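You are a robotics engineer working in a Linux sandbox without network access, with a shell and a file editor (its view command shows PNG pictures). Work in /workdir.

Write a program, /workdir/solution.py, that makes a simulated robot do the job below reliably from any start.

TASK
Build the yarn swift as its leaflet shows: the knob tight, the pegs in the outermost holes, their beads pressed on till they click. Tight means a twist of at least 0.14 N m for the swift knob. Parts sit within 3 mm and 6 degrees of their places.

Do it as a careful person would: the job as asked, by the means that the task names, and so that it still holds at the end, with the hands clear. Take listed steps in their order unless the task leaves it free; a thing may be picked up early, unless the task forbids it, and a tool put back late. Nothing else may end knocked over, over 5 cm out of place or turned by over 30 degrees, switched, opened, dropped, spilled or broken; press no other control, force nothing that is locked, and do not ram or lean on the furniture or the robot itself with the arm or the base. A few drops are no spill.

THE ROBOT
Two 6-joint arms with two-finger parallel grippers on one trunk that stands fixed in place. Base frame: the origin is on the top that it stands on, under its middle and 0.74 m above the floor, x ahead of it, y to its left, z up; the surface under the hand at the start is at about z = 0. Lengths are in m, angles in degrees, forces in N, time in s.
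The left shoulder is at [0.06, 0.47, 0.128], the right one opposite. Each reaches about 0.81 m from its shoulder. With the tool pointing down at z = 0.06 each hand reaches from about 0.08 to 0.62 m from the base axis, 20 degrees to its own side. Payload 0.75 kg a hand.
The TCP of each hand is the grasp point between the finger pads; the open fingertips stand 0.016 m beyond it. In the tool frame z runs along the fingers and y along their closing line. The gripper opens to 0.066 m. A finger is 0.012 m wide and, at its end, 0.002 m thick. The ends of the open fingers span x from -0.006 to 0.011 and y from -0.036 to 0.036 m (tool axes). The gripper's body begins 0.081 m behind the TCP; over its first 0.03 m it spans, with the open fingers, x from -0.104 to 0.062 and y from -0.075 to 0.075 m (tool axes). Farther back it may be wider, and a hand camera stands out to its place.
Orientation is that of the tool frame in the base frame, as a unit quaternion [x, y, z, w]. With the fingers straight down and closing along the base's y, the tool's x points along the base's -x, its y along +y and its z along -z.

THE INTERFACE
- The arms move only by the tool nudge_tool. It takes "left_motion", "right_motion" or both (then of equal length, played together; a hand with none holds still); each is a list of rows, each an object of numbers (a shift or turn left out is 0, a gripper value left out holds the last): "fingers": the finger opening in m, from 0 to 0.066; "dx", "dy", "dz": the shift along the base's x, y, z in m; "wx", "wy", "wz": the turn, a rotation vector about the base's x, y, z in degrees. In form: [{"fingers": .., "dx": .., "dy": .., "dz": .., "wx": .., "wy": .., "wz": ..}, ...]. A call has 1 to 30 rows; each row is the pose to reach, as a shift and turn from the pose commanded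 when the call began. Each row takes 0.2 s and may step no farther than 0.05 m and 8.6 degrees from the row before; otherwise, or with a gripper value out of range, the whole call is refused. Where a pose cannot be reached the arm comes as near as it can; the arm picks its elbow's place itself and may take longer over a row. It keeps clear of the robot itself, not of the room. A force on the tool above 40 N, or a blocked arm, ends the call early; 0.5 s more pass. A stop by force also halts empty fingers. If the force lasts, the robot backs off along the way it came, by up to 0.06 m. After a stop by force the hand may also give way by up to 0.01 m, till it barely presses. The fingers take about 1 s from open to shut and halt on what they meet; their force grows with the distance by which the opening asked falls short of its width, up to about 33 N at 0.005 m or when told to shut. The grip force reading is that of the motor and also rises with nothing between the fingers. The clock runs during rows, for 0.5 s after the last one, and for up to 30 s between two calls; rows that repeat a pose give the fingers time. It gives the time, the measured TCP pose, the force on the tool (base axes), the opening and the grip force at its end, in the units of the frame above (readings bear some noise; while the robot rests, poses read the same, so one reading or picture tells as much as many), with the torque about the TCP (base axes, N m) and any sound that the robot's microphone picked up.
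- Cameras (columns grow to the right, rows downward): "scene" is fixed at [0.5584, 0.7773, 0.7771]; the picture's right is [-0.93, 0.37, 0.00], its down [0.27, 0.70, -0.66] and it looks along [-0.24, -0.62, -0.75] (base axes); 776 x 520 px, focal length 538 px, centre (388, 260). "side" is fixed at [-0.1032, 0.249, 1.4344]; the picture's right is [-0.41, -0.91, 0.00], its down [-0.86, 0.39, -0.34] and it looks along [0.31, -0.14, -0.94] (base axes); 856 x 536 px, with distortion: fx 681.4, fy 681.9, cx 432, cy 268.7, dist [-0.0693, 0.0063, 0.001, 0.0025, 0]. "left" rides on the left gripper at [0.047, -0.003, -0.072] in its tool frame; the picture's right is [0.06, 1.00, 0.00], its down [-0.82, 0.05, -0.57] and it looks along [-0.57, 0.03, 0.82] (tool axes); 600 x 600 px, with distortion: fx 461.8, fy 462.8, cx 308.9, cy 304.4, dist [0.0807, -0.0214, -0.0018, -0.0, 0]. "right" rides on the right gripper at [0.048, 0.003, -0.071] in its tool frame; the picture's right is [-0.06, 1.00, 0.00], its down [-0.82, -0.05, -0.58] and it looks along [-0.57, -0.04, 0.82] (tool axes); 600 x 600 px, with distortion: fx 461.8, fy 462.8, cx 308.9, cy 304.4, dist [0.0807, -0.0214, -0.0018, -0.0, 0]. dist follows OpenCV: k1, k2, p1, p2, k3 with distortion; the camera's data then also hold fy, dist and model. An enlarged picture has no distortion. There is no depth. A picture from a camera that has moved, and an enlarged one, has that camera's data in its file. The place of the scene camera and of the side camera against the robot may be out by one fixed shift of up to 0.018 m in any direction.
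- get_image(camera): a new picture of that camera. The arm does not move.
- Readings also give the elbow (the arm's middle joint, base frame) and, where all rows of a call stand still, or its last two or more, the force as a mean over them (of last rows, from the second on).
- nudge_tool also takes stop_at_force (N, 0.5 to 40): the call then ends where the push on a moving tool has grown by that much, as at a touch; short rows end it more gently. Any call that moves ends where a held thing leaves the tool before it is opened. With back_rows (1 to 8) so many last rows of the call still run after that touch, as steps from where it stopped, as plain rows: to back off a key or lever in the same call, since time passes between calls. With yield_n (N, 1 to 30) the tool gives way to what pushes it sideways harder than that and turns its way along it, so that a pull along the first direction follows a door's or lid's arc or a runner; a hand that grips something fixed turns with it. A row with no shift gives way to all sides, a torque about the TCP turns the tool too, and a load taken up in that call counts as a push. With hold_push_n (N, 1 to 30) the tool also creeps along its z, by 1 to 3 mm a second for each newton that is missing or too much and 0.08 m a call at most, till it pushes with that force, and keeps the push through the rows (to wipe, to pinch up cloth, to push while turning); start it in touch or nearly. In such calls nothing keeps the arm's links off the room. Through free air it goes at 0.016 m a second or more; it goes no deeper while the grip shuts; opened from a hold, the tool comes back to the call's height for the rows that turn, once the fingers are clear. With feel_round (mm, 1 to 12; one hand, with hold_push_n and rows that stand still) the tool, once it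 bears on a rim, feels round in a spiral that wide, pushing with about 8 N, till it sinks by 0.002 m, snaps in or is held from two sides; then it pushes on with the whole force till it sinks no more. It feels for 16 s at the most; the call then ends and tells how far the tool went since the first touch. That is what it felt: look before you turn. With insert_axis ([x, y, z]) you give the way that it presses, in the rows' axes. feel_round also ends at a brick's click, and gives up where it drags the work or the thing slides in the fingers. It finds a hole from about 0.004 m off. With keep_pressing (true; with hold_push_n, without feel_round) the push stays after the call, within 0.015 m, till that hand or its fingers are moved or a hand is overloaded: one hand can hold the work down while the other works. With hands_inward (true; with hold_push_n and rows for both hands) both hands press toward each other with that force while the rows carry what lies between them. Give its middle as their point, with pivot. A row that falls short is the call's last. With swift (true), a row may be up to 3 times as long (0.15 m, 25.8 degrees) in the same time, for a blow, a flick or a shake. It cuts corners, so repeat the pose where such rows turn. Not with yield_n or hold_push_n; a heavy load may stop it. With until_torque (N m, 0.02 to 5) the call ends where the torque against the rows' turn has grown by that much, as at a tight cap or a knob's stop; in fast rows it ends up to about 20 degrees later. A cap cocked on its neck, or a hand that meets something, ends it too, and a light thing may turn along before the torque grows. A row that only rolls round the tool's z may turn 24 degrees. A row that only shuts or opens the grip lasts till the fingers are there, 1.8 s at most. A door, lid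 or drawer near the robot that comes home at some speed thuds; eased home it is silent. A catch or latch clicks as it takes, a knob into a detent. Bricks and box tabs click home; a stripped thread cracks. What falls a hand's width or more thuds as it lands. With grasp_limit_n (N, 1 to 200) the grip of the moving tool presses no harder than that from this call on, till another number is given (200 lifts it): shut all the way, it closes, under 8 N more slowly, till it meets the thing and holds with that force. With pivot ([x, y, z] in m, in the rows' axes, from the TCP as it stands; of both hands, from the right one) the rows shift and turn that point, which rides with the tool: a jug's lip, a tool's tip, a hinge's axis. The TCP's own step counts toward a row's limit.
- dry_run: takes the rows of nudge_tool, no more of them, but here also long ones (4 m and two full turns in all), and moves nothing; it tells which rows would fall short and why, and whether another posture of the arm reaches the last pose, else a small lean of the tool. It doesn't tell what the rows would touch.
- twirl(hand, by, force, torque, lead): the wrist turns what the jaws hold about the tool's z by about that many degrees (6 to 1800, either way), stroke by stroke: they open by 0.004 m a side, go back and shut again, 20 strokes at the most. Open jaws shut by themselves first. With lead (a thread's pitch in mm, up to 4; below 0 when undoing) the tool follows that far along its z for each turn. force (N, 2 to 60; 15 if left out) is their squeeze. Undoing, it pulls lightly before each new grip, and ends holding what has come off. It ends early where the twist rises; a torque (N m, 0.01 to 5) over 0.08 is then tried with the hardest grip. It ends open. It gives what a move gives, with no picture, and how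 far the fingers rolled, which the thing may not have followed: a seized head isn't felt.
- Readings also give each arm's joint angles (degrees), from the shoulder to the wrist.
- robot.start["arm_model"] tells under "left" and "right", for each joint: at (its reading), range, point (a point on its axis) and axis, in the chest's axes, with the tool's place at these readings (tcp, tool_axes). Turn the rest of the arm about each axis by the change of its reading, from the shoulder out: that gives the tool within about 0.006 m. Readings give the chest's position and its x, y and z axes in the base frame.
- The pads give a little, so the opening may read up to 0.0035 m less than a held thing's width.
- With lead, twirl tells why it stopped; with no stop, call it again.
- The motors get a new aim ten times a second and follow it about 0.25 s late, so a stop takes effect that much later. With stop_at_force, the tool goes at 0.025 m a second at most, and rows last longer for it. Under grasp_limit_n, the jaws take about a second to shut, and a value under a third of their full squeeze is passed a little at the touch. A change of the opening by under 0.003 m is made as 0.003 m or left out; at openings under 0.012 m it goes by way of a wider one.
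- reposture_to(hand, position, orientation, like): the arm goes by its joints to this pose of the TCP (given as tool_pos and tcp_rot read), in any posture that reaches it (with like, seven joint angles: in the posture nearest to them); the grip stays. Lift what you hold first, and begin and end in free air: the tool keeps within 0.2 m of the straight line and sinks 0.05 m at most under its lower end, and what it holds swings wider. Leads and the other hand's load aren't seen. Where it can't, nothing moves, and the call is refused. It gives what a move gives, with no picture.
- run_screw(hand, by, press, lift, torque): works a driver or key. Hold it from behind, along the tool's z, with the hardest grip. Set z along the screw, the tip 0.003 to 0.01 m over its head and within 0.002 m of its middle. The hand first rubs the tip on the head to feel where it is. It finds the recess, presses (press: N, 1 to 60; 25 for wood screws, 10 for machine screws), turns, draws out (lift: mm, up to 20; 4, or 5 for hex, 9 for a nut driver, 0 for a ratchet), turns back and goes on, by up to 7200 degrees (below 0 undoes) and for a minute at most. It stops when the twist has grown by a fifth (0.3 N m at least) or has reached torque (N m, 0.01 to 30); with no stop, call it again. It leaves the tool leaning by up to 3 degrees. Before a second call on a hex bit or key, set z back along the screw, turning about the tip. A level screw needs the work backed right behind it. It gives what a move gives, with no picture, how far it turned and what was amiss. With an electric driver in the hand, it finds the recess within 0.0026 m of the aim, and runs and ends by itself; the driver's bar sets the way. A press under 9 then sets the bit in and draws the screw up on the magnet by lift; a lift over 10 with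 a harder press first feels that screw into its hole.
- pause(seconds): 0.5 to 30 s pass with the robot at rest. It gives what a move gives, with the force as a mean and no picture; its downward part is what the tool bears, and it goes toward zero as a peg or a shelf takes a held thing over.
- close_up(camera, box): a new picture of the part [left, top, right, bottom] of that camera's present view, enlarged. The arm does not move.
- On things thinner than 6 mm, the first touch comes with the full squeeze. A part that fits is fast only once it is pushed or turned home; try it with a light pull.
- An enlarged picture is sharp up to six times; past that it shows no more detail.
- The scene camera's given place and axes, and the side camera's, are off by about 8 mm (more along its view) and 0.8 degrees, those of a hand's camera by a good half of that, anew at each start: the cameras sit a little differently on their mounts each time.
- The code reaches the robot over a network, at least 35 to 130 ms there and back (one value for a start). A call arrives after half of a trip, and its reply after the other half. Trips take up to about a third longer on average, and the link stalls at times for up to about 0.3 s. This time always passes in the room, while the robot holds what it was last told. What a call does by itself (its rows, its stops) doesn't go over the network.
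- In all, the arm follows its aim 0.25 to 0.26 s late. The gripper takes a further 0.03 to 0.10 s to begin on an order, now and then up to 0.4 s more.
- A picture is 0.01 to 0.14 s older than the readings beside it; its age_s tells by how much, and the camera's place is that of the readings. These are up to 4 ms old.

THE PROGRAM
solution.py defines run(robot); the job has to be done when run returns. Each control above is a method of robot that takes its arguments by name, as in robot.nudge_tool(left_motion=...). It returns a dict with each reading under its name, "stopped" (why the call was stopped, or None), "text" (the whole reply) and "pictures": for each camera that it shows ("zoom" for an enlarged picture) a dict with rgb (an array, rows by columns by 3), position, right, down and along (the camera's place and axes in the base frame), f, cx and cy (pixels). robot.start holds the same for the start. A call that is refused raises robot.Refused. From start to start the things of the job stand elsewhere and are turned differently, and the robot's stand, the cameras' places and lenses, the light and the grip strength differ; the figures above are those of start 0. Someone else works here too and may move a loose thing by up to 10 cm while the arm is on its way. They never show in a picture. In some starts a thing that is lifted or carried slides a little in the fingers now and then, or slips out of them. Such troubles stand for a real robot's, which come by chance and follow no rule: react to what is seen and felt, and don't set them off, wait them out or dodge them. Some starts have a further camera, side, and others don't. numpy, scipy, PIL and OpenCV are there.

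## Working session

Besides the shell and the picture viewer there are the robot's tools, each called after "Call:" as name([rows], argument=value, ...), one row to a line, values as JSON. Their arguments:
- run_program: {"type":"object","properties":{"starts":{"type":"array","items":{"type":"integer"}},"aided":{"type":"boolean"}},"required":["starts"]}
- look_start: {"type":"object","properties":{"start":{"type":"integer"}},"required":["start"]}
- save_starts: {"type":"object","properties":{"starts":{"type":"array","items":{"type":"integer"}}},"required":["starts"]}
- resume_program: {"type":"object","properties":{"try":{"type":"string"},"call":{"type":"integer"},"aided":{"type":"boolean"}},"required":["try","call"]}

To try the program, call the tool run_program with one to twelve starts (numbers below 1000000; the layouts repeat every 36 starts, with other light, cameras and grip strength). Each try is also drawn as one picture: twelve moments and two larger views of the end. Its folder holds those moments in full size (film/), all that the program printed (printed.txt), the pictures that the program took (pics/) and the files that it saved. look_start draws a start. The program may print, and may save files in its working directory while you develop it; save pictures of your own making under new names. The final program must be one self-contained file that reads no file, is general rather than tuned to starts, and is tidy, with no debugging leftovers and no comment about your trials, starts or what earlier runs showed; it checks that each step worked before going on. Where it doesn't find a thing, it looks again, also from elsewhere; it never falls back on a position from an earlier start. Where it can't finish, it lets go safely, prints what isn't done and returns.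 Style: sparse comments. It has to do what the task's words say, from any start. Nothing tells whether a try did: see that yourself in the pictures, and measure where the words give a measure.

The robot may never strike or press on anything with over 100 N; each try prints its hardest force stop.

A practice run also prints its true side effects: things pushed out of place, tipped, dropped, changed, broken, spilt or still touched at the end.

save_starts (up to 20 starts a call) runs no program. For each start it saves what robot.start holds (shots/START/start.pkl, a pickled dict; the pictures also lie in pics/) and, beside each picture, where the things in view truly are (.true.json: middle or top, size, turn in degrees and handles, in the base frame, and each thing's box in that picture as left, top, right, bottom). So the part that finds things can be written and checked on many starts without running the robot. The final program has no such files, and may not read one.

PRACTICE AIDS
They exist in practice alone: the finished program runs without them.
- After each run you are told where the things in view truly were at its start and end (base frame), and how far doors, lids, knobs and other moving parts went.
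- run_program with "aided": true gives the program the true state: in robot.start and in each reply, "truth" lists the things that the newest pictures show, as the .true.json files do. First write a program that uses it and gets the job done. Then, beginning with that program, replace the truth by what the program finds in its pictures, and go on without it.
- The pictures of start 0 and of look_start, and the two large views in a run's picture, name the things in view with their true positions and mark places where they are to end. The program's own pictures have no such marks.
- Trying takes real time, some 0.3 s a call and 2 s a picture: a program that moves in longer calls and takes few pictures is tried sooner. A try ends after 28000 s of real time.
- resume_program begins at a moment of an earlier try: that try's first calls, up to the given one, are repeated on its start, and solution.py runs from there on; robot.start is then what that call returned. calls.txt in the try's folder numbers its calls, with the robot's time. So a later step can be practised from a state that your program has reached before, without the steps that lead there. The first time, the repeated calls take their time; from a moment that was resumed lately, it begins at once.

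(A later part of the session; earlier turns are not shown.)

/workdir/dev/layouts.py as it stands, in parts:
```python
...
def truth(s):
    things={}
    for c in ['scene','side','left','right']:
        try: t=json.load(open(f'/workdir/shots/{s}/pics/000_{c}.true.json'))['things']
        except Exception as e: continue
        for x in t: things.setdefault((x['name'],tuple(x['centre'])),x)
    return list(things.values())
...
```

Call:
run_program(starts=[2,7,10,11,15,19,22,23,27,35], aided=true)

```text
start 2: the program ran to its end; ended at 61 s after 46 calls; force stops 0; side effects: none; picture: runs/025_start2/film.png
truly, at the start (base frame, m): swift foot middle [0.196, 0.143, 0.059], turned 146.0 degrees; turned column middle [0.212, -0.288, 0.025], turned -173.0 degrees; bearing ring middle [0.353, 0.167, 0.005], turned -117.0 degrees; brass collar middle [0.189, -0.199, 0.005], turned -156.0 degrees; teal swift arm middle [0.454, 0.426, 0.008], turned -177.0 degrees; orange swift arm middle [0.357, 0.307, 0.008], turned -2.0 degrees; swift peg middle [0.323, -0.108, 0.054], turned -65.0 degrees; swift peg middle [0.344, -0.154, 0.054], turned -65.0 degrees; swift peg middle [0.365, -0.199, 0.054], turned -65.0 degrees; swift peg middle [0.386, -0.245, 0.054], turned -65.0 degrees; swift knob middle [0.075, -0.093, 0.01], turned 126.0 degrees; peg bead middle [0.351, 0.055, 0.012], turned 57.0 degrees; peg bead middle [0.096, -0.201, 0.012], turned 55.0 degrees; peg bead middle [0.484, -0.29, 0.012], turned -5.0 degrees; peg bead middle [0.235, -0.012, 0.012], turned -15.0 degrees; white two-by-two brick middle [0.366, 0.555, 0.012], turned 87.0 degrees
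truly, at the end (base frame, m): swift foot middle [0.196, 0.143, 0.059], turned 146.0 degrees; turned column middle [0.212, -0.288, 0.025], turned -173.0 degrees; bearing ring middle [0.353, 0.167, 0.005], turned -117.0 degrees; brass collar middle [0.189, -0.199, 0.005], turned -156.0 degrees; teal swift arm middle [0.454, 0.426, 0.008], turned -177.0 degrees; orange swift arm middle [0.357, 0.307, 0.008], turned -2.0 degrees; swift peg middle [0.323, -0.108, 0.054], turned -65.0 degrees; swift peg middle [0.344, -0.154, 0.054], turned -65.0 degrees; swift peg middle [0.365, -0.199, 0.054], turned -65.0 degrees; swift peg middle [0.386, -0.245, 0.054], turned -65.0 degrees; swift knob middle [0.075, -0.093, 0.01], turned 126.0 degrees; peg bead middle [0.351, 0.055, 0.012], turned 57.0 degrees; peg bead middle [0.096, -0.201, 0.012], turned 55.0 degrees; peg bead middle [0.484, -0.29, 0.012], turned -5.0 degrees; peg bead middle [0.235, -0.012, 0.012], turned -15.0 degrees; black two-by-two sloped brick middle [0.298, 0.591, 0.012], turned 89.0 degrees
cpu 1 s, 46 calls, 20 pictures

start 7: the program ran to its end; ended at 66 s after 46 calls; force stops 0; side effects: none; picture: runs/025_start7/film.png
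truly, at the start (base frame, m): swift foot middle [0.325, -0.061, 0.059], turned -99.0 degrees; turned column middle [0.028, -0.139, 0.025], turned -72.0 degrees; bearing ring middle [0.187, -0.101, 0.005], turned 23.0 degrees; brass collar middle [0.173, -0.307, 0.005], turned -67.0 degrees; teal swift arm middle [0.335, 0.186, 0.008], turned -4.0 degrees; orange swift arm middle [0.402, 0.255, 0.008], turned -5.0 degrees; swift peg middle [0.429, -0.191, 0.054], turned -104.0 degrees; swift peg middle [0.417, -0.24, 0.054], turned -104.0 degrees; swift peg middle [0.405, -0.288, 0.054], turned -104.0 degrees; swift peg middle [0.393, -0.337, 0.054], turned -104.0 degrees; swift knob middle [0.323, -0.204, 0.01], turned 0.0 degrees; peg bead middle [0.289, 0.112, 0.012], turned -45.0 degrees; peg bead middle [0.37, 0.123, 0.012], turned -163.0 degrees; peg bead middle [0.224, -0.422, 0.012], turned 111.0 degrees; peg bead middle [0.275, -0.436, 0.012], turned -75.0 degrees; white two-by-two brick middle [0.416, 0.455, 0.012], turned 87.0 degrees
truly, at the end (base frame, m): swift foot middle [0.325, -0.061, 0.059], turned -99.0 degrees; turned column middle [0.028, -0.139, 0.025], turned -72.0 degrees; bearing ring middle [0.187, -0.101, 0.005], turned 23.0 degrees; brass collar middle [0.173, -0.307, 0.005], turned -67.0 degrees; teal swift arm middle [0.335, 0.186, 0.008], turned -4.0 degrees; orange swift arm middle [0.402, 0.255, 0.008], turned -5.0 degrees; swift peg middle [0.429, -0.191, 0.054], turned -104.0 degrees; swift peg middle [0.417, -0.24, 0.054], turned -104.0 degrees; swift peg middle [0.405, -0.288, 0.054], turned -104.0 degrees; swift peg middle [0.393, -0.337, 0.054], turned -104.0 degrees; swift knob middle [0.323, -0.204, 0.01], turned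 0.0 degrees; peg bead middle [0.289, 0.112, 0.012], turned -45.0 degrees; peg bead middle [0.37, 0.123, 0.012], turned -163.0 degrees; peg bead middle [0.224, -0.422, 0.012], turned 111.0 degrees; peg bead middle [0.275, -0.436, 0.012], turned -75.0 degrees; yellow round brick middle [0.216, 0.503, 0.012], turned -86.0 degrees
cpu 1 s, 46 calls, 20 pictures

start 10: the program ran to its end; ended at 61 s after 46 calls; force stops 0; side effects: none; picture: runs/025_start10/film.png
truly, at the start (base frame, m): swift foot middle [0.252, 0.116, 0.059], turned 63.0 degrees; turned column middle [0.243, -0.016, 0.025], turned 38.0 degrees; bearing ring middle [0.282, -0.259, 0.005], turned 175.0 degrees; brass collar middle [0.146, -0.203, 0.005], turned -26.0 degrees; teal swift arm middle [0.261, 0.268, 0.008], turned 5.0 degrees; orange swift arm middle [0.448, 0.417, 0.008], turned 20.0 degrees; swift peg middle [0.464, 0.027, 0.054], turned -86.0 degrees; swift peg middle [0.467, -0.022, 0.054], turned -86.0 degrees; swift peg middle [0.47, -0.072, 0.054], turned -86.0 degrees; swift peg middle [0.474, -0.122, 0.054], turned -86.0 degrees; swift knob middle [0.25, -0.111, 0.01], turned -84.0 degrees; peg bead middle [0.388, 0.159, 0.012], turned 100.0 degrees; peg bead middle [0.382, -0.089, 0.012], turned 105.0 degrees; peg bead middle [0.17, -0.364, 0.012], turned 113.0 degrees; peg bead middle [0.374, -0.227, 0.012], turned 155.0 degrees; peg holder middle [0.469, -0.047, 0.01], turned -86.0 degrees
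truly, at the end (base frame, m): swift foot middle [0.252, 0.116, 0.059], turned 63.0 degrees; turned column middle [0.243, -0.016, 0.025], turned 38.0 degrees; bearing ring middle [0.282, -0.259, 0.005], turned 175.0 degrees; brass collar middle [0.146, -0.203, 0.005], turned -26.0 degrees; teal swift arm middle [0.261, 0.268, 0.008], turned 5.0 degrees; orange swift arm middle [0.448, 0.417, 0.008], turned 20.0 degrees; swift peg middle [0.464, 0.027, 0.054], turned -86.0 degrees; swift peg middle [0.467, -0.022, 0.054], turned -86.0 degrees; swift peg middle [0.47, -0.072, 0.054], turned -86.0 degrees; swift peg middle [0.474, -0.122, 0.054], turned -86.0 degrees; swift knob middle [0.25, -0.111, 0.01], turned -84.0 degrees; peg bead middle [0.388, 0.159, 0.012], turned 100.0 degrees; peg bead middle [0.382, -0.089, 0.012], turned 105.0 degrees; peg bead middle [0.17, -0.364, 0.012], turned 113.0 degrees; peg bead middle [0.374, -0.227, 0.012], turned 155.0 degrees; yellow round brick middle [0.216, 0.603, 0.012], turned -86.0 degrees
cpu 1 s, 46 calls, 20 pictures

start 11: the program ran to its end; ended at 65 s after 46 calls; force stops 0; side effects: none; picture: runs/025_start11/film.png
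truly, at the start (base frame, m): swift foot middle [0.323, 0.058, 0.059], turned -10.0 degrees; turned column middle [0.137, 0.141, 0.025], turned 68.0 degrees; bearing ring middle [0.163, -0.161, 0.005], turned 78.0 degrees; brass collar middle [0.194, -0.015, 0.005], turned -41.0 degrees; teal swift arm middle [0.157, 0.282, 0.008], turned 173.0 degrees; orange swift arm middle [0.543, 0.336, 0.008], turned 2.0 degrees; swift peg middle [0.436, -0.1, 0.054], turned -94.0 degrees; swift peg middle [0.432, -0.15, 0.054], turned -94.0 degrees; swift peg middle [0.428, -0.2, 0.054], turned -94.0 degrees; swift peg middle [0.424, -0.25, 0.054], turned -94.0 degrees; swift knob middle [0.047, -0.199, 0.01], turned -36.0 degrees; peg bead middle [0.328, -0.143, 0.012], turned -12.0 degrees; peg bead middle [0.34, 0.17, 0.012], turned -67.0 degrees; peg bead middle [0.212, 0.124, 0.012], turned -52.0 degrees; peg bead middle [0.324, -0.312, 0.012], turned -19.0 degrees; peg holder middle [0.43, -0.175, 0.01], turned -94.0 degrees
truly, at the end (base frame, m): swift foot middle [0.323, 0.058, 0.059], turned -10.0 degrees; turned column middle [0.137, 0.141, 0.025], turned 68.0 degrees; bearing ring middle [0.163, -0.161, 0.005], turned 78.0 degrees; brass collar middle [0.194, -0.015, 0.005], turned -41.0 degrees; teal swift arm middle [0.157, 0.282, 0.008], turned 173.0 degrees; orange swift arm middle [0.543, 0.336, 0.008], turned 2.0 degrees; swift peg middle [0.436, -0.1, 0.054], turned -94.0 degrees; swift peg middle [0.432, -0.15, 0.054], turned -94.0 degrees; swift peg middle [0.428, -0.2, 0.054], turned -94.0 degrees; swift peg middle [0.424, -0.25, 0.054], turned -94.0 degrees; swift knob middle [0.047, -0.199, 0.01], turned -36.0 degrees; peg bead middle [0.328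, -0.143, 0.012], turned -12.0 degrees; peg bead middle [0.34, 0.17, 0.012], turned -67.0 degrees; peg bead middle [0.212, 0.124, 0.012], turned -52.0 degrees; peg bead middle [0.324, -0.312, 0.012], turned -19.0 degrees; yellow round brick middle [0.216, 0.603, 0.012], turned -86.0 degrees
cpu 1 s, 46 calls, 20 pictures

start 15: the program ran to its end; ended at 62 s after 46 calls; force stops 0; side effects: none; picture: runs/025_start15/film.png
truly, at the start (base frame, m): swift foot middle [0.156, 0.046, 0.059], turned 115.0 degrees; turned column middle [0.376, -0.057, 0.025], turned 2.0 degrees; bearing ring middle [0.075, -0.338, 0.005], turned -78.0 degrees; brass collar middle [0.217, -0.204, 0.005], turned 1.0 degrees; teal swift arm middle [0.1, 0.212, 0.008], turned -1.0 degrees; orange swift arm middle [0.366, 0.409, 0.008], turned 174.0 degrees; swift peg middle [0.31, -0.075, 0.054], turned -90.0 degrees; swift peg middle [0.31, -0.125, 0.054], turned -90.0 degrees; swift peg middle [0.31, -0.175, 0.054], turned -90.0 degrees; swift peg middle [0.31, -0.225, 0.054], turned -90.0 degrees; swift knob middle [0.285, -0.379, 0.01], turned 123.0 degrees; peg bead middle [0.376, 0.017, 0.012], turned -145.0 degrees; peg bead middle [0.2, -0.094, 0.012], turned 155.0 degrees; peg bead middle [0.24, -0.152, 0.012], turned -54.0 degrees; peg bead middle [0.142, -0.208, 0.012], turned -110.0 degrees; white two-by-two brick middle [0.316, 0.555, 0.012], turned 87.0 degrees
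truly, at the end (base frame, m): swift foot middle [0.156, 0.046, 0.059], turned 115.0 degrees; turned column middle [0.376, -0.057, 0.025], turned 2.0 degrees; bearing ring middle [0.075, -0.338, 0.005], turned -78.0 degrees; brass collar middle [0.217, -0.204, 0.005], turned 1.0 degrees; teal swift arm middle [0.1, 0.212, 0.008], turned -1.0 degrees; orange swift arm middle [0.366, 0.409, 0.008], turned 174.0 degrees; swift peg middle [0.31, -0.075, 0.054], turned -90.0 degrees; swift peg middle [0.31, -0.125, 0.054], turned -90.0 degrees; swift peg middle [0.31, -0.175, 0.054], turned -90.0 degrees; swift peg middle [0.31, -0.225, 0.054], turned -90.0 degrees; swift knob middle [0.285, -0.379, 0.01], turned 123.0 degrees; peg bead middle [0.376, 0.017, 0.012], turned -145.0 degrees; peg bead middle [0.2, -0.094, 0.012], turned 155.0 degrees; peg bead middle [0.24, -0.152, 0.012], turned -54.0 degrees; peg bead middle [0.142, -0.208, 0.012], turned -110.0 degrees; white two-by-two brick middle [0.316, 0.555, 0.012], turned 87.0 degrees
cpu 1 s, 46 calls, 20 pictures

start 19: the program ran to its end; ended at 59 s after 46 calls; force stops 0; side effects: none; picture: runs/025_start19/film.png
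truly, at the start (base frame, m): swift foot middle [0.414, 0.114, 0.059], turned -91.0 degrees; turned column middle [0.331, -0.103, 0.025], turned 4.0 degrees; bearing ring middle [0.256, -0.054, 0.005], turned -91.0 degrees; brass collar middle [0.026, -0.085, 0.005], turned -49.0 degrees; teal swift arm middle [0.187, 0.112, 0.008], turned -87.0 degrees; orange swift arm middle [0.38, 0.333, 0.008], turned 7.0 degrees; swift peg middle [0.443, -0.072, 0.054], turned -87.0 degrees; swift peg middle [0.446, -0.121, 0.054], turned -87.0 degrees; swift peg middle [0.449, -0.171, 0.054], turned -87.0 degrees; swift peg middle [0.451, -0.221, 0.054], turned -87.0 degrees; swift knob middle [0.341, -0.188, 0.01], turned -127.0 degrees; peg bead middle [0.26, -0.166, 0.012], turned 109.0 degrees; peg bead middle [0.192, -0.235, 0.012], turned -4.0 degrees; peg bead middle [0.38, -0.041, 0.012], turned -111.0 degrees; peg bead middle [0.122, -0.338, 0.012], turned -140.0 degrees; peg holder middle [0.447, -0.146, 0.01], turned -87.0 degrees
truly, at the end (base frame, m): swift foot middle [0.414, 0.114, 0.059], turned -91.0 degrees; turned column middle [0.331, -0.103, 0.025], turned 4.0 degrees; bearing ring middle [0.256, -0.054, 0.005], turned -91.0 degrees; brass collar middle [0.026, -0.085, 0.005], turned -49.0 degrees; teal swift arm middle [0.187, 0.112, 0.008], turned -87.0 degrees; orange swift arm middle [0.38, 0.333, 0.008], turned 7.0 degrees; swift peg middle [0.443, -0.072, 0.054], turned -87.0 degrees; swift peg middle [0.446, -0.121, 0.054], turned -87.0 degrees; swift peg middle [0.449, -0.171, 0.054], turned -87.0 degrees; swift peg middle [0.451, -0.221, 0.054], turned -87.0 degrees; swift knob middle [0.341, -0.188, 0.01], turned -127.0 degrees; peg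 bead middle [0.26, -0.166, 0.012], turned 109.0 degrees; peg bead middle [0.192, -0.235, 0.012], turned -4.0 degrees; peg bead middle [0.38, -0.041, 0.012], turned -111.0 degrees; peg bead middle [0.122, -0.338, 0.012], turned -140.0 degrees; yellow round brick middle [0.216, 0.603, 0.012], turned -86.0 degrees
cpu 1 s, 46 calls, 20 pictures

start 22: the program ran to its end; ended at 65 s after 46 calls; force stops 0; side effects: none; picture: runs/025_start22/film.png
truly, at the start (base frame, m): swift foot middle [0.234, 0.029, 0.059], turned -106.0 degrees; turned column middle [0.316, -0.276, 0.025], turned 110.0 degrees; bearing ring middle [0.26, -0.362, 0.005], turned 169.0 degrees; brass collar middle [0.169, -0.218, 0.005], turned 3.0 degrees; teal swift arm middle [0.301, 0.209, 0.008], turned -165.0 degrees; orange swift arm middle [0.438, 0.403, 0.008], turned 172.0 degrees; swift peg middle [0.363, 0.03, 0.054], turned -80.0 degrees; swift peg middle [0.372, -0.019, 0.054], turned -80.0 degrees; swift peg middle [0.381, -0.069, 0.054], turned -80.0 degrees; swift peg middle [0.39, -0.118, 0.054], turned -80.0 degrees; swift knob middle [0.173, -0.282, 0.01], turned -129.0 degrees; peg bead middle [0.191, -0.152, 0.012], turned -9.0 degrees; peg bead middle [0.348, 0.102, 0.012], turned 123.0 degrees; peg bead middle [0.422, -0.376, 0.012], turned -9.0 degrees; peg bead middle [0.24, -0.183, 0.012], turned -151.0 degrees; peg holder middle [0.376, -0.044, 0.01], turned -80.0 degrees
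truly, at the end (base frame, m): swift foot middle [0.234, 0.029, 0.059], turned -106.0 degrees; turned column middle [0.316, -0.276, 0.025], turned 110.0 degrees; bearing ring middle [0.26, -0.362, 0.005], turned 169.0 degrees; brass collar middle [0.169, -0.218, 0.005], turned 3.0 degrees; teal swift arm middle [0.301, 0.209, 0.008], turned -165.0 degrees; orange swift arm middle [0.438, 0.403, 0.008], turned 172.0 degrees; swift peg middle [0.363, 0.03, 0.054], turned -80.0 degrees; swift peg middle [0.372, -0.019, 0.054], turned -80.0 degrees; swift peg middle [0.381, -0.069, 0.054], turned -80.0 degrees; swift peg middle [0.39, -0.118, 0.054], turned -80.0 degrees; swift knob middle [0.173, -0.282, 0.01], turned -129.0 degrees; peg bead middle [0.191, -0.152, 0.012], turned -9.0 degrees; peg bead middle [0.348, 0.102, 0.012], turned 123.0 degrees; peg bead middle [0.422, -0.376, 0.012], turned -9.0 degrees; peg bead middle [0.24, -0.183, 0.012], turned -151.0 degrees; yellow round brick middle [0.216, 0.603, 0.012], turned -86.0 degrees
cpu 1 s, 46 calls, 20 pictures

start 23: the program ran to its end; ended at 64 s after 46 calls; force stops 0; side effects: none; picture: runs/025_start23/film.png
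truly, at the start (base frame, m): swift foot middle [0.268, 0.061, 0.059], turned -102.0 degrees; turned column middle [0.23, 0.205, 0.025], turned 147.0 degrees; bearing ring middle [0.425, 0.156, 0.005], turned -141.0 degrees; brass collar middle [0.188, -0.265, 0.005], turned 76.0 degrees; teal swift arm middle [0.442, 0.275, 0.008], turned 0.0 degrees; orange swift arm middle [0.449, 0.396, 0.008], turned -173.0 degrees; swift peg middle [0.38, -0.108, 0.054], turned -88.0 degrees; swift peg middle [0.382, -0.158, 0.054], turned -88.0 degrees; swift peg middle [0.384, -0.208, 0.054], turned -88.0 degrees; swift peg middle [0.386, -0.258, 0.054], turned -88.0 degrees; swift knob middle [0.298, -0.371, 0.01], turned 25.0 degrees; peg bead middle [0.273, -0.28, 0.012], turned -29.0 degrees; peg bead middle [0.375, -0.029, 0.012], turned -80.0 degrees; peg bead middle [0.153, 0.023, 0.012], turned -128.0 degrees; peg bead middle [0.538, -0.285, 0.012], turned 52.0 degrees; peg holder middle [0.383, -0.183, 0.01], turned -88.0 degrees
truly, at the end (base frame, m): swift foot middle [0.268, 0.061, 0.059], turned -102.0 degrees; turned column middle [0.23, 0.205, 0.025], turned 147.0 degrees; bearing ring middle [0.425, 0.156, 0.005], turned -141.0 degrees; brass collar middle [0.188, -0.265, 0.005], turned 76.0 degrees; teal swift arm middle [0.442, 0.275, 0.008], turned 0.0 degrees; orange swift arm middle [0.449, 0.396, 0.008], turned -173.0 degrees; swift peg middle [0.38, -0.108, 0.054], turned -88.0 degrees; swift peg middle [0.382, -0.158, 0.054], turned -88.0 degrees; swift peg middle [0.384, -0.208, 0.054], turned -88.0 degrees; swift peg middle [0.386, -0.258, 0.054], turned -88.0 degrees; swift knob middle [0.298, -0.371, 0.01], turned 25.0 degrees; peg bead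 middle [0.273, -0.28, 0.012], turned -29.0 degrees; peg bead middle [0.375, -0.029, 0.012], turned -80.0 degrees; peg bead middle [0.153, 0.023, 0.012], turned -128.0 degrees; peg bead middle [0.538, -0.285, 0.012], turned 52.0 degrees; yellow round brick middle [0.216, 0.603, 0.012], turned -86.0 degrees
cpu 1 s, 46 calls, 20 pictures

start 27: the program ran to its end; ended at 61 s after 46 calls; force stops 0; side effects: none; picture: runs/025_start27/film.png
truly, at the start (base frame, m): swift foot middle [0.286, -0.161, 0.059], turned -84.0 degrees; turned column middle [0.432, -0.089, 0.025], turned -55.0 degrees; bearing ring middle [0.52, -0.498, 0.005], turned 176.0 degrees; brass collar middle [0.115, -0.303, 0.005], turned -67.0 degrees; teal swift arm middle [0.268, 0.033, 0.008], turned -6.0 degrees; orange swift arm middle [0.212, 0.262, 0.008], turned 172.0 degrees; swift peg middle [0.41, -0.275, 0.054], turned -90.0 degrees; swift peg middle [0.41, -0.325, 0.054], turned -90.0 degrees; swift peg middle [0.41, -0.375, 0.054], turned -90.0 degrees; swift peg middle [0.41, -0.425, 0.054], turned -90.0 degrees; swift knob middle [0.309, -0.368, 0.01], turned 120.0 degrees; peg bead middle [0.469, -0.379, 0.012], turned -93.0 degrees; peg bead middle [0.288, -0.053, 0.012], turned -87.0 degrees; peg bead middle [0.264, -0.528, 0.012], turned 2.0 degrees; peg bead middle [0.419, -0.181, 0.012], turned 75.0 degrees; white two-by-four brick middle [0.345, 0.472, 0.012], turned -89.0 degrees
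truly, at the end (base frame, m): swift foot middle [0.286, -0.161, 0.059], turned -84.0 degrees; turned column middle [0.432, -0.089, 0.025], turned -55.0 degrees; bearing ring middle [0.52, -0.498, 0.005], turned 176.0 degrees; brass collar middle [0.115, -0.303, 0.005], turned -67.0 degrees; teal swift arm middle [0.268, 0.033, 0.008], turned -6.0 degrees; orange swift arm middle [0.212, 0.262, 0.008], turned 172.0 degrees; swift peg middle [0.41, -0.275, 0.054], turned -90.0 degrees; swift peg middle [0.41, -0.325, 0.054], turned -90.0 degrees; swift peg middle [0.41, -0.375, 0.054], turned -90.0 degrees; swift peg middle [0.41, -0.425, 0.054], turned -90.0 degrees; swift knob middle [0.309, -0.368, 0.01], turned 120.0 degrees; peg bead middle [0.469, -0.379, 0.012], turned -93.0 degrees; peg bead middle [0.288, -0.053, 0.012], turned -87.0 degrees; peg bead middle [0.264, -0.528, 0.012], turned 2.0 degrees; peg bead middle [0.419, -0.181, 0.012], turned 75.0 degrees; yellow round brick middle [0.216, 0.403, 0.012], turned -86.0 degrees
cpu 1 s, 46 calls, 20 pictures

start 35: the program ran to its end; ended at 65 s after 46 calls; force stops 0; side effects: none; picture: runs/025_start35/film.png
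truly, at the start (base frame, m): swift foot middle [0.291, 0.068, 0.059], turned 104.0 degrees; turned column middle [0.258, 0.227, 0.025], turned 73.0 degrees; bearing ring middle [0.322, -0.255, 0.005], turned -8.0 degrees; brass collar middle [0.253, -0.229, 0.005], turned 98.0 degrees; teal swift arm middle [0.432, 0.417, 0.008], turned -175.0 degrees; orange swift arm middle [0.43, 0.18, 0.008], turned 89.0 degrees; swift peg middle [0.419, -0.056, 0.054], turned -93.0 degrees; swift peg middle [0.416, -0.106, 0.054], turned -93.0 degrees; swift peg middle [0.413, -0.156, 0.054], turned -93.0 degrees; swift peg middle [0.41, -0.206, 0.054], turned -93.0 degrees; swift knob middle [0.127, -0.172, 0.01], turned -73.0 degrees; peg bead middle [0.121, -0.064, 0.012], turned 2.0 degrees; peg bead middle [0.418, -0.32, 0.012], turned 107.0 degrees; peg bead middle [0.334, -0.136, 0.012], turned -24.0 degrees; peg bead middle [0.485, -0.097, 0.012], turned 25.0 degrees; peg holder middle [0.415, -0.131, 0.01], turned -93.0 degrees
truly, at the end (base frame, m): swift foot middle [0.291, 0.068, 0.059], turned 104.0 degrees; turned column middle [0.258, 0.227, 0.025], turned 73.0 degrees; bearing ring middle [0.322, -0.255, 0.005], turned -8.0 degrees; brass collar middle [0.253, -0.229, 0.005], turned 98.0 degrees; teal swift arm middle [0.432, 0.417, 0.008], turned -175.0 degrees; orange swift arm middle [0.43, 0.18, 0.008], turned 89.0 degrees; swift peg middle [0.419, -0.056, 0.054], turned -93.0 degrees; swift peg middle [0.416, -0.106, 0.054], turned -93.0 degrees; swift peg middle [0.413, -0.156, 0.054], turned -93.0 degrees; swift peg middle [0.41, -0.206, 0.054], turned -93.0 degrees; swift knob middle [0.127, -0.172, 0.01], turned -73.0 degrees; peg bead middle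 [0.121, -0.064, 0.012], turned 2.0 degrees; peg bead middle [0.418, -0.32, 0.012], turned 107.0 degrees; peg bead middle [0.334, -0.136, 0.012], turned -24.0 degrees; peg bead middle [0.485, -0.097, 0.012], turned 25.0 degrees; yellow round brick middle [0.216, 0.603, 0.012], turned -86.0 degrees
cpu 1 s, 46 calls, 20 pictures
```

```bash
cd /workdir; ls -d runs/025*; grep -h -o "{'name': 'yarn swift leaflet[^}]*}" <(python3 -c "
import sys;sys.path.insert(0,'dev')
from layouts import *
print(truth(17))")
```

```text
runs/025_start10
runs/025_start11
runs/025_start15
runs/025_start19
runs/025_start2
runs/025_start22
runs/025_start23
runs/025_start27
runs/025_start35
runs/025_start7
{'name': 'yarn swift leaflet', 'centre': [0.545, 0.062, 0.133], 'size': [0.42, 0.193, 0.265], 'yaw': -93.0, 'tilt': 0, 'foot_top_z': [0.0, 0.265], 'box': [46, 104, 252, 431]}
```

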